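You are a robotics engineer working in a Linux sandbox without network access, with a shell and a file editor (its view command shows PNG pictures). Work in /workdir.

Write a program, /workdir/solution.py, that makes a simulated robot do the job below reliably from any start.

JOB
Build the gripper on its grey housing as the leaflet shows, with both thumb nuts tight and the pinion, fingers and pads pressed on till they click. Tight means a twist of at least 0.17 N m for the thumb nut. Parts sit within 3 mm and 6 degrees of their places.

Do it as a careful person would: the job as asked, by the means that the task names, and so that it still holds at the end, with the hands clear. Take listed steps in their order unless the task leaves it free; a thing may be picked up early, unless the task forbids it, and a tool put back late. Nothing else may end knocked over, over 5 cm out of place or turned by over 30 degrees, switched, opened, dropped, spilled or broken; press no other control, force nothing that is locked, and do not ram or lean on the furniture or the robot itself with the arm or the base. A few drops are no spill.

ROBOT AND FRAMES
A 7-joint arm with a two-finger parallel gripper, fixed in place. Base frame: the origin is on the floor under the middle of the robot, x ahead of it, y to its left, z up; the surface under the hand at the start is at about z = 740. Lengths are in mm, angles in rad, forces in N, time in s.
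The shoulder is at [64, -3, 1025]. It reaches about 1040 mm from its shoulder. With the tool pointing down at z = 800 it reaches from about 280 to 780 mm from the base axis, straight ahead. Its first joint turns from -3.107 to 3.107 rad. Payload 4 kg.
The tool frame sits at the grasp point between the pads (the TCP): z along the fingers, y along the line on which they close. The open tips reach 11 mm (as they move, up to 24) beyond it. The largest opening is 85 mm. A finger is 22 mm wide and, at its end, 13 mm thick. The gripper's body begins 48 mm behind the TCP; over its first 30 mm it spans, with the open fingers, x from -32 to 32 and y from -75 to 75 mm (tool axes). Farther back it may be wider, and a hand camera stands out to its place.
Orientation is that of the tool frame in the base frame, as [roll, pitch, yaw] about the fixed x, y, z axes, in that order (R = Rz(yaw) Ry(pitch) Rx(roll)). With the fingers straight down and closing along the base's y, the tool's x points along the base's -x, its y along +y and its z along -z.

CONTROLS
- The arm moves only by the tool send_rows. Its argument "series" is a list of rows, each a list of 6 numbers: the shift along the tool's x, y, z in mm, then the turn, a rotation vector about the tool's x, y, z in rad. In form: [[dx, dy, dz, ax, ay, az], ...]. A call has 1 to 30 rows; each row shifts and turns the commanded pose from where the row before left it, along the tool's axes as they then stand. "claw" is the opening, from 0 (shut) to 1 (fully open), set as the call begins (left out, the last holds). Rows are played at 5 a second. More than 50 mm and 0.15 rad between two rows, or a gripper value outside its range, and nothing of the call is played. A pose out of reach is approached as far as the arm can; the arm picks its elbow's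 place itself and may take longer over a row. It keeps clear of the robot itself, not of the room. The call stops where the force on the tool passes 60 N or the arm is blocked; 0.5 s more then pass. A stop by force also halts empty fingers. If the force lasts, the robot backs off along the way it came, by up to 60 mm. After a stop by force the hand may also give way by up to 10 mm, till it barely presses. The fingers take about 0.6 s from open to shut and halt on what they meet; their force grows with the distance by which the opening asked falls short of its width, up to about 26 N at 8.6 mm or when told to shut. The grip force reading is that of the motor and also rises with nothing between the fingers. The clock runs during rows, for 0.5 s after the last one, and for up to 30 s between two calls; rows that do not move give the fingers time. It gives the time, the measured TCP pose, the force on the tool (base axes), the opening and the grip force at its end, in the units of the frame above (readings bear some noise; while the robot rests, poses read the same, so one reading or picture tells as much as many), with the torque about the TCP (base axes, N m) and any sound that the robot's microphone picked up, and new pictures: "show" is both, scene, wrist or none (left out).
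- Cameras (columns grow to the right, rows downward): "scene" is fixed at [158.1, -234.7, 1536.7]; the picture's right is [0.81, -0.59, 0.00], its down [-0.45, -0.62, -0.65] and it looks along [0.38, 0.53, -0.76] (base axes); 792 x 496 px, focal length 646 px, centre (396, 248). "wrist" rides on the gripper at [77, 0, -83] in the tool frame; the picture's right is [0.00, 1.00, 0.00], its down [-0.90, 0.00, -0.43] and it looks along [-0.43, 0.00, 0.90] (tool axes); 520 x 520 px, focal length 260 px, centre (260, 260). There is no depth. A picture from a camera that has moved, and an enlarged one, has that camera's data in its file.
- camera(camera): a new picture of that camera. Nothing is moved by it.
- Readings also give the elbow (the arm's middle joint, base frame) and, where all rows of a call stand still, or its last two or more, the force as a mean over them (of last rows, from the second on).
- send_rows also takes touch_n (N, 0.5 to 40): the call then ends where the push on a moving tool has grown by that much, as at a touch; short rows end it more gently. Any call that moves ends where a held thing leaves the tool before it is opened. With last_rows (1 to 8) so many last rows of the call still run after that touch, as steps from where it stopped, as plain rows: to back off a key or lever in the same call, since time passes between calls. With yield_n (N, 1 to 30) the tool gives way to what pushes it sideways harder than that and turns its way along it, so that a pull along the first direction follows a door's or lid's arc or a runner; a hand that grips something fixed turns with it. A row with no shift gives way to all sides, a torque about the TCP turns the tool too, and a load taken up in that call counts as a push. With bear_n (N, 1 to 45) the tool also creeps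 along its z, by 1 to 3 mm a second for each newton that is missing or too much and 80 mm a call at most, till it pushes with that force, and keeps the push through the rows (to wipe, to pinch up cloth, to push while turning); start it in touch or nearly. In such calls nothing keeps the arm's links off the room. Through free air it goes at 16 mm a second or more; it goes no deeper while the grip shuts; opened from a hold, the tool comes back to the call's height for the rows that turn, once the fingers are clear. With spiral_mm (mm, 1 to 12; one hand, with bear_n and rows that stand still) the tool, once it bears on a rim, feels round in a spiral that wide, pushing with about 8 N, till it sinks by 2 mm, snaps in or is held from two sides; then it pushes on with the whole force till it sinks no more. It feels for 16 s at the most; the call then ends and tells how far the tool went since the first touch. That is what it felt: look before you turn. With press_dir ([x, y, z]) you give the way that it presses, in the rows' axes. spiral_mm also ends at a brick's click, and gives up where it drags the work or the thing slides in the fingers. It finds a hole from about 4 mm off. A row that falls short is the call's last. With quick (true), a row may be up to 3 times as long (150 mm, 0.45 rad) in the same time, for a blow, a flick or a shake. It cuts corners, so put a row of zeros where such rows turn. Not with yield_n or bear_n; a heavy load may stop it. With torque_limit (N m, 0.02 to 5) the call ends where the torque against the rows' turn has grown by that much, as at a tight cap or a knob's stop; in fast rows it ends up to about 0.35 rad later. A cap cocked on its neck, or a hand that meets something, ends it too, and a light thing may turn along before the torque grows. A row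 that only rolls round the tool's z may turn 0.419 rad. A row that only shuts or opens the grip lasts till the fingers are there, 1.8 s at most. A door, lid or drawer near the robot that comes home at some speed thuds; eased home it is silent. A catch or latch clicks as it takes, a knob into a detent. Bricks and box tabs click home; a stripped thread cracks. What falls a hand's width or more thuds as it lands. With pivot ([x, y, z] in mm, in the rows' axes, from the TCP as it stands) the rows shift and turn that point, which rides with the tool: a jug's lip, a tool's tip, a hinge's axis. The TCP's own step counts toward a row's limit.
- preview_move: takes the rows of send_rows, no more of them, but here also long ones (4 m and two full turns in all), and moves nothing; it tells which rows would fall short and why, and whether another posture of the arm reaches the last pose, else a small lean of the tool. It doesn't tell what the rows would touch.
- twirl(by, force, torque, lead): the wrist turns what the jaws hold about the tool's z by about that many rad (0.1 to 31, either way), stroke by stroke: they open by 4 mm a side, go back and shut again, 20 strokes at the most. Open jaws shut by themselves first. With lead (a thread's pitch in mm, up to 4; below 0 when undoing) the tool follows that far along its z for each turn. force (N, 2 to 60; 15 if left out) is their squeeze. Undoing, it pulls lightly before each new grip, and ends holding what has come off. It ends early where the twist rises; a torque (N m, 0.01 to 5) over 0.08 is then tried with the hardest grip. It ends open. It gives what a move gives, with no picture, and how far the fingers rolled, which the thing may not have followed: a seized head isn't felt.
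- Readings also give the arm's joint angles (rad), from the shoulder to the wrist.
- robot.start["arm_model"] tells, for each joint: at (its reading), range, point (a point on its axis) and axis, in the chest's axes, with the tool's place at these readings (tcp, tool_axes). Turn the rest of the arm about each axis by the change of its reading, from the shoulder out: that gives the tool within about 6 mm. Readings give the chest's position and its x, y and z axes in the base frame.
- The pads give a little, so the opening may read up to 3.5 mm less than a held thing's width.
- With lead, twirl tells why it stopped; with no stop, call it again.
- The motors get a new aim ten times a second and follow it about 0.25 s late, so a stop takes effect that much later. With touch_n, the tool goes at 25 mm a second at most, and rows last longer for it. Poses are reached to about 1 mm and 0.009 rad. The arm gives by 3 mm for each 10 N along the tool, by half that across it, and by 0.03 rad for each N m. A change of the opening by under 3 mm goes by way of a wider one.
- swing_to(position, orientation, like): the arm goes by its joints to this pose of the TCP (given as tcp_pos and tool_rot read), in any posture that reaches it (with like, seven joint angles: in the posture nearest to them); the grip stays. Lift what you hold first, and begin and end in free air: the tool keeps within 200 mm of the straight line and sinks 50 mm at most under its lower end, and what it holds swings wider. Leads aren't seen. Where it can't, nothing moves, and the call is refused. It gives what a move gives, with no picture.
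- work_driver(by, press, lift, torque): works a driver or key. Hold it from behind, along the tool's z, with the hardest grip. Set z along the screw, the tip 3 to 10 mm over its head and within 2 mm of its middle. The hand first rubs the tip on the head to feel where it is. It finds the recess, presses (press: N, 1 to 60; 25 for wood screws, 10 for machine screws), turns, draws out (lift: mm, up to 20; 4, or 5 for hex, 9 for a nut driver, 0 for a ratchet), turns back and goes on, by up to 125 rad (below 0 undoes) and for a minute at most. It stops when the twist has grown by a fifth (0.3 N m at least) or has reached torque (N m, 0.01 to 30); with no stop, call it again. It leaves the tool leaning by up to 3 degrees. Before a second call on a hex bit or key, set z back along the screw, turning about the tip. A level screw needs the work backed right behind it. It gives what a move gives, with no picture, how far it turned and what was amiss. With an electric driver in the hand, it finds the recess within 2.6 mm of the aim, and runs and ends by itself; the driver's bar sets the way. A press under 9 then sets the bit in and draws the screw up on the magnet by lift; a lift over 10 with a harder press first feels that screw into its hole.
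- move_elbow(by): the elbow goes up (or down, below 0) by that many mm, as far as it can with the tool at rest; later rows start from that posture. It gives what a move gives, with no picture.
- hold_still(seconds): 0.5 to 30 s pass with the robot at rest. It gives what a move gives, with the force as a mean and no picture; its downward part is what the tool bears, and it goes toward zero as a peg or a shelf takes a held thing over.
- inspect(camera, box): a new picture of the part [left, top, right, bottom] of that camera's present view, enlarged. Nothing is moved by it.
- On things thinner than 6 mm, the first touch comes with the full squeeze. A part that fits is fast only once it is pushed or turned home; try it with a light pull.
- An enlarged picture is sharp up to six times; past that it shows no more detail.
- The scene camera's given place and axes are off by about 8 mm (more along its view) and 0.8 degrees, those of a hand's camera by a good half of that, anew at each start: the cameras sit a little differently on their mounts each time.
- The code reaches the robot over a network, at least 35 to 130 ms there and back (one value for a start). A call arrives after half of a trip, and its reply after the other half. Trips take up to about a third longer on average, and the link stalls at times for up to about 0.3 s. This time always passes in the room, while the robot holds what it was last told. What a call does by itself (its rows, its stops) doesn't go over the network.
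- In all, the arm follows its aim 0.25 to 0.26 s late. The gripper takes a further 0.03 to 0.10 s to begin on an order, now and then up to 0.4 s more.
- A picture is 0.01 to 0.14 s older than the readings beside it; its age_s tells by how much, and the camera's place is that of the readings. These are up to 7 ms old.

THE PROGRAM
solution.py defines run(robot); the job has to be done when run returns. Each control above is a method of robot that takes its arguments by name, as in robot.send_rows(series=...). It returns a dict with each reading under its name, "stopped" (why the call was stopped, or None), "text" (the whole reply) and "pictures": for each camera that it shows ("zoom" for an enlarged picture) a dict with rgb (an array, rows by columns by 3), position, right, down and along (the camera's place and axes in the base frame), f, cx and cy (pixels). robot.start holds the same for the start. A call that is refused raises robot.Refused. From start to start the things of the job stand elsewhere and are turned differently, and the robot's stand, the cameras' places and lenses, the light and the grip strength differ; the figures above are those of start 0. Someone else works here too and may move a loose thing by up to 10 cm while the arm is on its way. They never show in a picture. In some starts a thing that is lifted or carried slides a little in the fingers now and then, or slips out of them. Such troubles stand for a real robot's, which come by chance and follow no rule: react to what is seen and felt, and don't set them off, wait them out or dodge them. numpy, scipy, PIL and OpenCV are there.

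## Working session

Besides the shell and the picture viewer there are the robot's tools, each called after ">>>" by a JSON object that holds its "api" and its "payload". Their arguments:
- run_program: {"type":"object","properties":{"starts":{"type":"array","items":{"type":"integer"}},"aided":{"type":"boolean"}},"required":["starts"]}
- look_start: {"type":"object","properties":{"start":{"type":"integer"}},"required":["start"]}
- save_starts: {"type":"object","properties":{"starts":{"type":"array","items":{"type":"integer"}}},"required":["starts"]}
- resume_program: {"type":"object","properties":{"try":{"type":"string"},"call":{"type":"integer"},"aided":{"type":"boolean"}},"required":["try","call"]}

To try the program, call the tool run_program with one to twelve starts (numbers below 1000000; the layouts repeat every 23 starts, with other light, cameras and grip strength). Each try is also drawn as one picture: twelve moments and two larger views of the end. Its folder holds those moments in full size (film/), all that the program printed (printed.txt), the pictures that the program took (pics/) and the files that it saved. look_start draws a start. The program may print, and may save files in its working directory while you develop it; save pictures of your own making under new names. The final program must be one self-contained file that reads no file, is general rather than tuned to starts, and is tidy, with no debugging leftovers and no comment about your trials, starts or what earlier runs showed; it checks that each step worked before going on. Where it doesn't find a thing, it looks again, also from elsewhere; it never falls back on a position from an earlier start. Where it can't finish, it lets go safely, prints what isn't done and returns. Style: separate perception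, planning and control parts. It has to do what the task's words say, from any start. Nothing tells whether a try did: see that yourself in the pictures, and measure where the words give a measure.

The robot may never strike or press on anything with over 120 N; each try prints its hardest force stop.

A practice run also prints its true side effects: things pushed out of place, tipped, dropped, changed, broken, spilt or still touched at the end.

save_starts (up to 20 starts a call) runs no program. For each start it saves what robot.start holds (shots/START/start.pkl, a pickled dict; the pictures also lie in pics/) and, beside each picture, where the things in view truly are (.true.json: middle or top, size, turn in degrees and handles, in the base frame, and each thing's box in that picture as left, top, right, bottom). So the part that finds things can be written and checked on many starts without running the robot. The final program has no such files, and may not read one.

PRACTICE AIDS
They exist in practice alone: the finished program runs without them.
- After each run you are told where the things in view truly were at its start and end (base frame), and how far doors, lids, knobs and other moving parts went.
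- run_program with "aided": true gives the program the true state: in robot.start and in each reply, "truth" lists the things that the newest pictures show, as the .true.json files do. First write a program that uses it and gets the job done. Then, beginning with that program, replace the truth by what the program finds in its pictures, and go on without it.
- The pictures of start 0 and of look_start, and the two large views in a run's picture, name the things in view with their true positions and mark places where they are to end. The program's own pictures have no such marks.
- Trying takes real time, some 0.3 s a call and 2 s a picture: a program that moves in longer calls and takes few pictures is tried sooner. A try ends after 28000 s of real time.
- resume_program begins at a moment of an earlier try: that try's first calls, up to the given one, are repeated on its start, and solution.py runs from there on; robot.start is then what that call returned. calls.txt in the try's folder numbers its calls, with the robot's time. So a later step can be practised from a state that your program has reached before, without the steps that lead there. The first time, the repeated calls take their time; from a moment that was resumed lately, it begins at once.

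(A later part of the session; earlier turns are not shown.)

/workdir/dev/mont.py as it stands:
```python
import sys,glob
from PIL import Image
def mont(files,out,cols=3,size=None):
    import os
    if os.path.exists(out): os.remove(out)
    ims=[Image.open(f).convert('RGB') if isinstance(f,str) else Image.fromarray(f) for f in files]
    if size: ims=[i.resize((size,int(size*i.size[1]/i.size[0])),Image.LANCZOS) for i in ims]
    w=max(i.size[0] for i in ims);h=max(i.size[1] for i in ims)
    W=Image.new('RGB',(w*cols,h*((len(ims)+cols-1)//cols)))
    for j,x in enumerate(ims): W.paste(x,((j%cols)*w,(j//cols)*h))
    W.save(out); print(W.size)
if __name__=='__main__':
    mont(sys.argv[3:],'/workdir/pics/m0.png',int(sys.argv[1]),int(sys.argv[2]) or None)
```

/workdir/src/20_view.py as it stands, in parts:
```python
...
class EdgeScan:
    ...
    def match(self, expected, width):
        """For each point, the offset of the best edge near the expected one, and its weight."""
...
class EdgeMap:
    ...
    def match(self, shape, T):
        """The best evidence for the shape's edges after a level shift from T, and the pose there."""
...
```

```bash
cd /workdir && grep -E "tell servo|confirm servo|housing" runs/024_start35/printed.txt | cut -c1-170; python3 dev/mont.py 4 400 runs/024_start35/d0*tell_servo* runs/024_start35/d0*confirm_servo* runs/024_start35/d028* runs/024_start35/d029*
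```

```text
  housing 3.3s ([524.6, -283.73, 741.46], [-0.0, 0.0, -2.356]) ([-3.28, -0.69, -4.05], [0.001, 0.01, 0.002]) [0.71, 0.68, 0.71, 0.64, 0.75, 0.74, 0.74]
  tell servo 0.69/0.99/1.00 n=2 0.1s ([377.2, -312.8, 765.9], 54, 0) [-40, 358] d006_tell_servo
  confirm servo 0.63/0.98/0.78 ([0.21, -1.13, 0.0], [0.0, 0.0, 0.009]) d015_confirm_servo
  confirm servo 0.69/0.88/1.00 ([-0.48, 0.09, 0.0], [0.0, 0.0, -0.003]) d016_confirm_servo
  confirm servo 0.62/0.98/0.78 ([0.19, 0.02, 0.0], [0.0, 0.0, 0.008]) d026_confirm_servo
  confirm servo 0.68/0.89/1.00 ([0.44, -0.65, 0.0], [-0.0, -0.0, -0.001]) d027_confirm_servo
(1600, 800)
```

View /workdir/pics/m0.png

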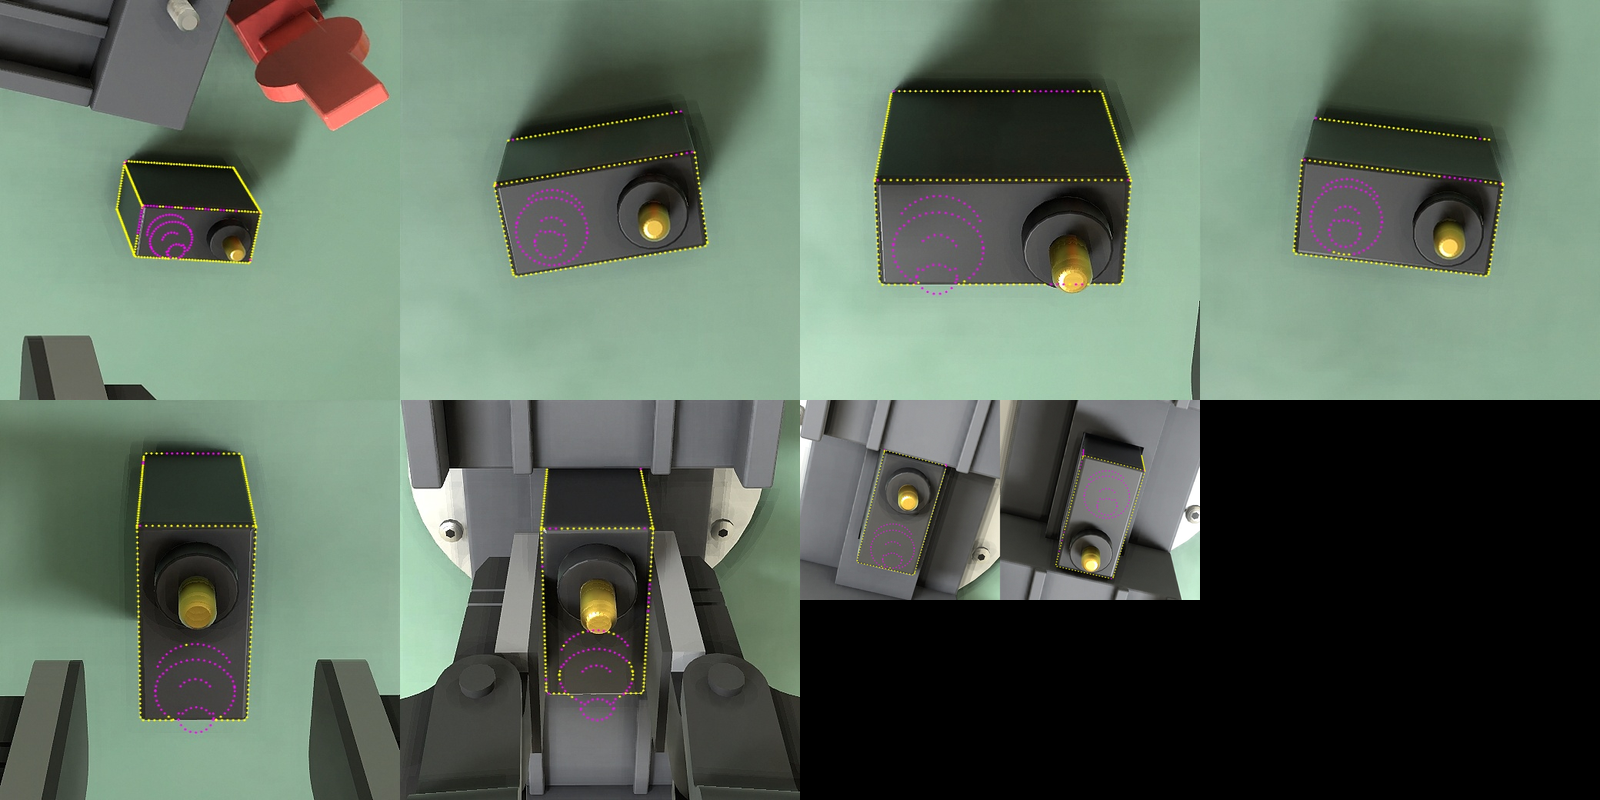

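```bash
cd /workdir && grep -E "rubber pad" runs/024_start35/printed.txt | cut -c1-170 | head; echo; grep -B7 -A22 "slipped out" runs/024_start36/printed.txt | cut -c1-200; echo; grep -B6 -A6 "REFUSED" runs/024_start42/printed.txt | cut -c1-260;  python3 dev/mont.py 4 400 runs/024_start35/d0*tell_rubber* runs/024_start35/d0*confirm_rubber*
```

```text
  tell rubber pad 0.31/0.38/0.76 n=3 0.2s ([588.5, -289.4, 753.4], -5, 0) [-18, 31, -3] d008_tell_rubber_pad
  tell rubber pad 1.00/1.00/0.20 n=3 0.2s ([506.1, -340.5, 753.4], 135, 0) [-40, 28, 25] d009_tell_rubber_pad
  fitting rubber pad 0.0s None
== rubber pad (call 99, t=159, cpu 22)
  confirm rubber pad 0.91/0.91/0.14 ([1.06, 0.0, 0.0], [-0.0, -0.0, 0.001]) d024_confirm_rubber_pad
  shifting rubber pad 1.4s None
  fitting rubber pad 0.0s None
  shifting rubber pad 1.0s None
Trouble: there is no way to take the rubber pad.
  tell rubber pad 0.50/0.14/0.59 n=3 0.2s ([467.9, -347.4, 753.4], 135, 0) [-82, -14, -11] d025_tell_rubber_pad

    #323 send_1 touch_n=8 t=1015 p=[452.0, 440.6, 859.4] F=[-0.3, 0.4, 0.2] M=-0.01 o=20.1 j3=0.01 j7=-0.83
  confirm red finger 0.90/0.95/0.89 ([-0.07, 0.2, 0.0], [0.0, -0.0, 0.002]) d056_confirm_red_finger
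    #325 swing  t=1016 p=[452.2, 440.8, 858.9] F=[-1.1, -0.3, -0.6] M=-0.01 o=20.1 j3=0.01 j7=-0.83
    #326 send_8 touch_n=5 t=1018 p=[452.9, 440.3, 828.7] F=[-0.8, 0.3, 0.5] M=-0.02 o=20.1 j3=0.01 j7=-0.83
    #327 send_1 claw=0 t=1019 p=[452.9, 440.4, 828.8] F=[0.03, 0.17, 0.15] M=-0.01 o=6.2 j3=0.01 j7=-0.83
    #328 send_2  t=1020 p=[452.8, 441.2, 854.5] F=[-0.9, 0.2, -0.3] M=0.0 o=6.2 j3=0.02 j7=-0.83
    #329 send_16  t=1024 p=[517.4, 274.3, 956.8] F=[0.3, -0.7, 0.3] M=-0.03 o=0.0 j3=0.02 j7=-0.53 heard: thud stopped in row 16: the held thing left the tool; the commanded pose is now 
Trouble: the part slipped out of the fingers.
    #330 send_1  t=1025 p=[516.5, 275.9, 956.8] F=[0.31, 0.1, -0.07] M=0.01 o=0.0 j3=0.02 j7=-0.53
== red finger (call 330, t=1025, cpu 32)
    #331 swing  t=1028 p=[505.5, 220.1, 929.2] F=[0.0, -0.3, 0.0] M=-0.03 o=0.0 j3=0.02 j7=-1.57
    #333 send_30  t=1035 p=[516.3, 220.9, 928.6] F=[0.4, -0.1, -0.1] M=0.04 o=0.0 j3=-0.64 j7=0.85
    #334 send_5  t=1037 p=[517.4, 221.0, 929.3] F=[-0.4, -0.6, -0.3] M=0.01 o=0.0 j3=-0.73 j7=1.20
    #335 swing  t=1040 p=[517.6, 221.7, 929.0] F=[0.6, -1.5, 0.9] M=0.01 o=0.0 j3=-0.02 j7=1.57
  onseat red rack 0.83/0.74/0.23 views=2 off [-0.64, -0.59, 0.78] [-0.0, 0.1, -1.2] d057_seat_red_rack
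    #337 swing  t=1046 p=[484.3, 247.7, 1002.0] F=[0.1, 0.1, 0.1] M=-0.04 o=0.0 j3=-0.01 j7=0.01
  tell red finger 0.71/0.64/0.67 n=11 1.6s ([487.9, 341.9, 783.8], 90, 0) [123, -8, -8, 120, 125, -84, -132, -93, -89, -8, -10] d058_tell_red_finger
  looked 2.1s unsure: []
    #340 swing  t=1050 p=[493.0, 338.0, 962.0] F=[0.1, -0.1, 0.3] M=0.0 o=0.0 j3=-0.01 j7=0.01
  looked 0.1s unsure: []
  confirm red finger 0.75/0.75/0.76 ([0.13, 0.22, -0.0], [0.0, 0.0, 0.005]) d059_confirm_red_finger
  fitting red finger 0.1s (6, 15, 31, 0.8, [0.0, 0.0, 0.0])
    #343 send_1 claw=0.176 t=1052 p=[493.0, 338.1, 962.4] F=[0.01, -0.06, 0.05] M=-0.01 o=14.9 j3=-0.01 j7=0.01
    #344 swing  t=1055 p=[488.0, 342.2, 883.4] F=[0.3, -0.1, -0.5] M=-0.01 o=14.9 j3=0.01 j7=-0.66
    #345 send_1 touch_n=8 t=1056 p=[489.3, 341.4, 858.9] F=[0.2, -0.4, -0.2] M=0.01 o=14.9 j3=0.01 j7=-0.66
  confirm red finger 0.91/0.95/0.91 ([-0.36, -0.12, 0.0], [-0.0, 0.0, 0.002]) d060_confirm_red_finger
    #347 swing  t=1058 p=[488.3, 341.1, 858.9] F=[0.5, 0.1, 0.4] M=0.01 o=14.9 j3=0.01 j7=-0.66
    #348 send_8 touch_n=5 t=1060 p=[487.7, 342.0, 828.5] F=[0.5, 0.6, -1.2] M=0.02 o=14.9 j3=0.01 j7=-0.66
    #349 send_1 claw=0 t=1061 p=[487.7, 342.1, 828.6] F=[0.14, -0.06, 0.09] M=-0.04 o=6.0 j3=0.01 j7=-0.66
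    #350 send_2  t=1062 p=[488.2, 342.9, 853.3] F=[0.1, -0.5, 0.0] M=0.01 o=6.0 j3=0.01 j7=-0.66

  confirm red rack 0.82/0.93/0.66 ([0.47, 0.29, -0.0], [-0.0, -0.0, -0.002]) d040_confirm_red_rack
    #153 swing  t=275 p=[216.0, 702.4, 808.2] F=[-0.1, 0.8, 0.9] M=0.02 o=25.2 j3=-0.03 j7=0.74
    #154 send_8 touch_n=5 t=277 p=[213.5, 716.7, 776.1] F=[-0.4, -0.5, -0.6] M=0.0 o=25.2 j3=-0.04 j7=0.73
    #155 send_1 claw=0 t=278 p=[213.3, 716.8, 776.1] F=[-0.08, 0.0, 0.31] M=-0.01 o=12.1 j3=-0.04 j7=0.73
    #156 send_2  t=279 p=[213.8, 716.7, 801.0] F=[-0.1, 0.3, -0.4] M=0.0 o=12.1 j3=-0.03 j7=0.72
    #157 send_27  t=286 p=[140.2, 508.2, 838.3] F=[-0.3, 0.2, -0.4] M=0.01 o=12.1 j3=0.73 j7=-0.37
  REFUSED swing_to it found no way there; nothing moved {'position': [140.1356173700584, 508.5585754731635, 839.1133210294395], 'orientation': [3.141592653589793, -0.41887902047863923, 0.7853981633974478], 'like': [1.5919554965326292, 0.5876051226222129, 0.0, 
Trouble: swing_to was refused: it found no way there; nothing moved.
    #159 send_1  t=287 p=[140.4, 508.0, 858.2] F=[0.1, -0.9, -0.7] M=-0.02 o=12.1 j3=0.87 j7=-0.26
    #160 send_30  t=294 p=[130.7, 467.3, 840.1] F=[0.4, -0.9, -0.8] M=0.02 o=12.1 j3=0.28 j7=1.50
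    #161 send_4  t=295 p=[129.7, 463.6, 838.8] F=[0.5, -0.5, -0.6] M=-0.01 o=12.1 j3=0.14 j7=1.77
    #162 swing  t=296 p=[129.3, 463.4, 839.2] F=[0.2, 0.4, 0.6] M=0.02 o=12.1 j3=-0.02 j7=1.65
    #163 send_2 touch_n=8 t=300 p=[129.8, 464.3, 790.7] F=[-0.6, -0.3, -1.1] M=0.01 o=12.1 j3=-0.19 j7=1.81
(1600, 1200)
```

View /workdir/pics/m0.png

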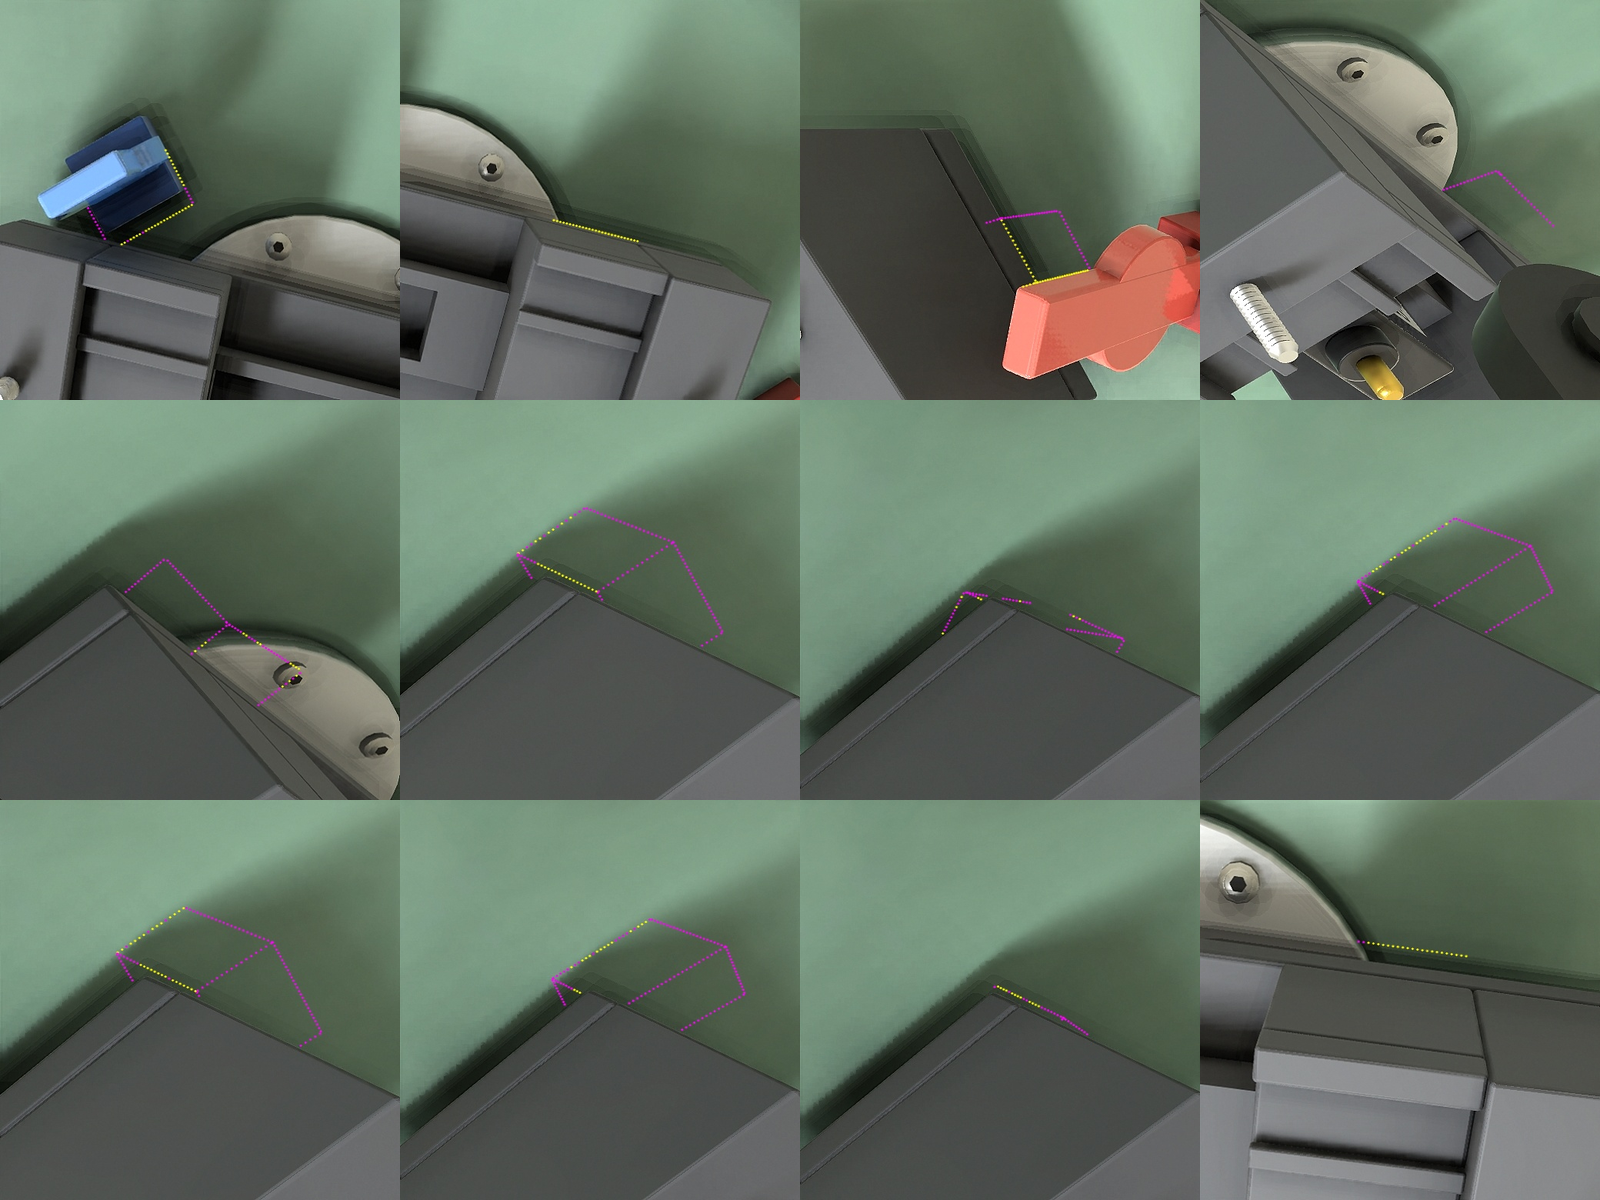

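```bash
cd /workdir && python3 - <<'E'
import glob,ast,re
from collections import defaultdict
q=defaultdict(list)
for f in sorted(glob.glob('runs/02[034]*/printed.txt')):
    if '35' in f: continue
    for l in open(f):
        if l.startswith('  inhand'):
            name=l[9:l.index('[')].strip(); a=ast.literal_eval(l[l.index('['):l.rindex(']')+1])
            s=[float(x[0].split('/')[0]) if x[0]!='None' else 0 for x in a]; q[name[:9]].append(s[0])
            if s[0]<.6 or s[1]>s[0]+.12: print(f[5:16],l.strip()[:200])
for k,v in q.items(): print(k,len(v),sorted(v)[:5],sorted(v)[len(v)//2])
q=defaultdict(list)
for f in sorted(glob.glob('runs/02[034]*/printed.txt')):
    for l in open(f):
        m=re.match(r'  onseat (.*?) (\d\.\d+)/(\d\.\d+)/(\d\.\d+)',l)
        if m and '35' not in f: q[m[1][:9]].append(float(m[2]))
for k,v in q.items(): print('seat',k,len(v),sorted(v)[:5],sorted(v)[len(v)//2])
E
cat dev/s17.py | cut -c1-200 | head -30
```

```text
020_start17 inhand thumb nut at the blue end [('0.77/0.79/1.00', [0.01, -0.21, 0.26], [-0.0, 0.0, 0.0]), ('0.94/0.92/0.98', [-1.16, -0.26, 1.13], [-0.0, -0.058, -0.0])] d036_hand_thumb_nut_a
020_start22 inhand servo [('0.63/0.69/1.00', [0.04, -0.11, 2.5], [0.0, 0.0, -0.0]), ('0.95/0.96/1.00', [-0.75, 0.04, 3.22], [0.0, 0.039, -0.0])] d023_hand_servo
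023_start24 inhand thumb nut at the blue end [('0.78/0.85/1.00', [-0.03, -0.17, -0.17], [-0.0, -0.0, -0.0]), ('0.93/0.92/1.00', [-1.22, -0.21, 0.75], [-0.0, -0.054, -0.0])] d047_hand_thumb_nut_a
023_start24 inhand thumb nut at the red end [('0.75/0.81/0.92', [0.12, -0.12, 1.3], [-0.0, -0.0, 0.0]), ('0.91/0.84/0.92', [-0.77, -0.11, 2.03], [0.0, -0.045, -0.0])] d051_hand_thumb_nut_a
023_start24 inhand rubber pad [('0.67/0.75/0.84', [-0.17, -0.18, -0.47], [-0.001, 0.0, 0.0]), ('0.80/0.79/0.83', [-0.33, -0.22, -0.01], [-0.001, 0.025, 0.0])] d077_hand_rubber_pad
023_start32 inhand cover [('0.21/0.17/0.65', [-0.06, 0.19, -0.55], [-0.001, 0.0, 0.003]), ('0.37/0.36/0.64', [-1.9, -0.06, -0.1], [-0.001, 0.085, 0.004])] d061_hand_cover
023_start45 inhand thumb nut at the blue end [('0.68/0.64/1.00', [-0.04, 0.12, 0.69], [0.0, 0.0, 0.0]), ('0.92/0.99/1.00', [-1.85, 0.18, 3.16], [0.0, 0.01, 0.0])] d042_hand_thumb_nut_a
023_start45 inhand rubber pad [('0.69/0.80/0.84', [-0.14, -0.21, -0.44], [-0.0, -0.0, 0.0]), ('0.82/0.96/0.68', [-0.72, 0.01, 0.11], [0.0, -0.011, -0.0])] d075_hand_rubber_pad
024_start29 inhand blue finger [('0.46/0.43/0.83', [-0.01, 0.19, 0.23], [0.002, -0.0, -0.0]), ('0.73/0.77/0.87', [1.16, -0.13, 12.09], [0.003, 0.023, -0.0])] d059_hand_blue_finger
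024_start31 inhand rubber pad [('0.76/0.87/0.84', [-0.15, 0.1, -0.5], [0.0, 0.0, -0.0]), ('0.92/0.93/0.84', [-0.19, 0.1, -0.2], [0.001, 0.023, -0.0])] d067_hand_rubber_pad
024_start36 inhand blue rack [('0.73/0.92/0.93', [0.19, -0.31, 0.16], [0.001, 0.001, -0.001]), ('0.87/0.90/0.93', [0.51, -0.3, 0.9], [0.001, 0.046, -0.0])] d024_hand_blue_rack
024_start36 inhand blue finger [('0.70/0.61/0.83', [0.38, -0.13, 2.21], [-0.002, 0.002, 0.0]), ('0.86/0.83/0.84', [-0.09, -0.08, 4.38], [-0.002, 0.004, 0.0])] d049_hand_blue_finger
024_start42 inhand rubber pad [('0.41/0.44/1.00', [-0.06, 0.04, -0.15], [0.0, 0.0, -0.0]), ('0.44/0.42/0.92', [-0.53, 0.15, 2.62], [0.0, -0.026, 0.0])] d025_hand_rubber_pad
024_start42 inhand blue rack [('0.57/0.51/0.40', [-0.16, 0.14, 0.26], [-0.001, -0.001, 0.002]), ('0.85/0.93/0.36', [-1.62, -0.18, 1.57], [-0.0, -0.012, 0.001])] d036_hand_blue_rack
024_start44 inhand pinion [('0.50/0.37/0.68', [0.1, -0.39, 0.61], [0.0, -0.0, -0.0]), ('0.51/0.34/0.64', [-3.49, -0.25, 3.23], [0.0, -0.084, -0.0])] d021_hand_pinion
servo 21 [0.63, 0.78, 0.8, 0.81, 0.82] 0.86
pinion 14 [0.5, 0.82, 0.83, 0.83, 0.83] 0.86
blue rack 14 [0.57, 0.73, 0.73, 0.74, 0.75] 0.77
red rack 17 [0.63, 0.63, 0.65, 0.66, 0.69] 0.72
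cover 16 [0.21, 0.74, 0.75, 0.76, 0.76] 0.84
thumb nut 27 [0.68, 0.75, 0.76, 0.77, 0.78] 0.91
blue fing 14 [0.46, 0.69, 0.7, 0.72, 0.73] 0.78
red finge 14 [0.72, 0.74, 0.76, 0.76, 0.77] 0.81
sensor pa 13 [0.76, 0.77, 0.78, 0.8, 0.83] 0.86
rubber pa 14 [0.41, 0.67, 0.68, 0.69, 0.74] 0.79
seat servo 15 [0.84, 0.85, 0.86, 0.87, 0.88] 0.89
seat pinion 27 [0.7, 0.7, 0.74, 0.79, 0.86] 0.89
seat blue rack 24 [0.6, 0.69, 0.7, 0.73, 0.76] 0.83
seat red rack 25 [0.71, 0.78, 0.79, 0.79, 0.8] 0.83
seat cover 12 [0.62, 0.71, 0.74, 0.76, 0.8] 0.83
seat thumb nut 23 [0.78, 0.81, 0.84, 0.85, 0.85] 0.94
seat blue fing 22 [0.64, 0.67, 0.67, 0.72, 0.75] 0.77
seat red finge 22 [0.67, 0.69, 0.71, 0.72, 0.72] 0.81
seat sensor pa 11 [0.77, 0.82, 0.93, 0.93, 0.96] 0.99
seat rubber pa 11 [0.62, 0.97, 0.97, 0.97, 0.97] 0.98
def findH(robot):
    hs=housing_shape(); p=robot.start['pictures']['scene']; v=View(p,stated_camera(p))
    T=ColourMaps(v).spot(hs,'grey',[np.eye(4)],np.pi,lambda p:250<np.hypot(*p[:2])<900 and p[0]>0,5)[0][1]
    if apply(inverse(T),(0,0,740))[1]>0: T=T@flat_pose(0,0,0,np.pi)
    return fit_pose([v],hs,T,(6,6,0,0,0,.08),(5,5,.01,1e-4,1e-4,.1)).T
def choose(a,T,Ps,site,cyaws):
    best=None
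    for c in cyaws:
        g0=pose(np.array(site)+Z*23,turn(Z*c)@DOWN)
        for P in Ps:
            qs=[a.kinematics.posture(x@g0) for x in (T,P)]
            if any(q is None for q in qs): continue
            s=sum(q[6]**2 for q in qs)
            if best is None or s<best[0]: best=(s,c,P)
    return best[1:]
def sym(P,n): return [P@flat_pose(0,0,0,2*np.pi*i/n) for i in range(n)]
def press(a,G,P,forces):
    for n in forces:
        a.send([STILL]*10,bear_n=n); where(a,G,P)

def resume(robot):
    st=dict(robot.start); st['arm_model']={'at': [-0.40771, 0.30561, -1.03184, 1.69175, 0.2714, 1.29922, 2.46406], 'range': [[-3.05433, 3.05433], [-2.19911, 2.19911], [-3.05433, 3.05433], [0.03491, 2.
    p={'position': [324.5, 138.6, 1118.8], 'right': [0.0006, 1.0, -0.0002], 'down': [0.9033, -0.0004, 0.429], 'along': [0.429, -0.0005, -0.9033], 'f': 259.6, 'cx': 260.0, 'cy': 260.0, 'age_s': 0.104, 
    robot=Spy(robot); robot.start=st
    a=Arm(robot); a.mount,H=map(np.array,([[-0.003869088549338487, -0.9009387933847935, -0.43392893511282415, 74.94737863900819], [0.9999921143336945, -0.00387430564317912, -0.0008723681621488581, -0.
    return robot,a,H
```

```bash
cd /workdir && python3 dev/mont.py 4 400 runs/024_start44/d020* runs/024_start44/d021* runs/024_start42/d025* runs/023_start32/d061* runs/024_start35/d035* runs/024_start35/d037* runs/024_start29/d059* runs/024_start42/d036*; grep -A12 "d020_" runs/024_start44/printed.txt | cut -c1-180;  grep -m2 "onseat pinion" runs/024_start44/printed.txt
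```

```text
(1600, 800)
  confirm pinion 0.89/0.92/1.00 ([-0.39, -0.16, 0.0], [-0.0, -0.0, 0.0]) d020_confirm_pinion
    #75 swing  t=147 p=[247.4, 688.3, 799.7] F=[0.9, -0.6, 0.1] M=0.0 o=30.0 j3=-0.02 j7=0.05
    #76 send_6 touch_n=5 t=149 p=[247.5, 687.8, 777.3] F=[-0.1, 0.3, 0.1] M=0.0 o=30.0 j3=-0.02 j7=0.05
    #77 send_1 claw=0 t=150 p=[247.5, 687.9, 777.6] F=[-0.08, -0.11, 0.35] M=0.0 o=14.7 j3=-0.02 j7=0.05
    #78 send_2  t=152 p=[248.4, 687.7, 803.7] F=[0.7, 0.0, -0.3] M=-0.02 o=14.7 j3=-0.02 j7=0.05
    #79 send_24  t=157 p=[460.6, 419.4, 875.0] F=[-0.1, -1.0, 0.3] M=-0.01 o=14.7 j3=0.10 j7=-0.04
    #80 swing  t=158 p=[461.2, 418.7, 874.3] F=[-0.1, 0.1, -0.3] M=-0.02 o=14.7 j3=-0.01 j7=-0.09
    #81 send_1 touch_n=8 t=159 p=[461.6, 419.1, 862.9] F=[-0.4, -0.4, -0.5] M=-0.02 o=14.7 j3=-0.01 j7=-0.09
  inhand pinion [('0.50/0.37/0.68', [0.1, -0.39, 0.61], [0.0, -0.0, -0.0]), ('0.51/0.34/0.64', [-3.49, -0.25, 3.23], [0.0, -0.084, -0.0])] d021_hand_pinion
    #83 swing  t=161 p=[461.4, 418.5, 855.7] F=[-0.1, -0.2, -0.2] M=0.01 o=14.7 j3=-0.01 j7=-0.09
    #84 send_6 touch_n=3 t=163 p=[461.5, 418.0, 844.9] F=[0.2, -0.9, -0.4] M=0.0 o=14.7 j3=-0.01 j7=-0.09 heard: snap stopped in row 6: TOUCH; th
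  insert True ([0.52, -0.6, 0.09], [0.002, -0.0, 0.004]) ['snap']
    #85 send_1 claw=0.267 t=164 p=[461.4, 419.2, 844.3] F=[0.04, 0.29, 0.24] M=0.02 o=22.8 j3=-0.01 j7=-0.09
  onseat pinion 0.88/0.92/1.00 views=2 off [0.36, 0.5, 0.25] [0.1, -0.0, 5.3] d022_seat_pinion
  onseat pinion 0.89/0.91/1.00 views=2 off [0.56, -0.13, -0.06] [-0.0, -0.0, 1.9] d024_seat_pinion
```

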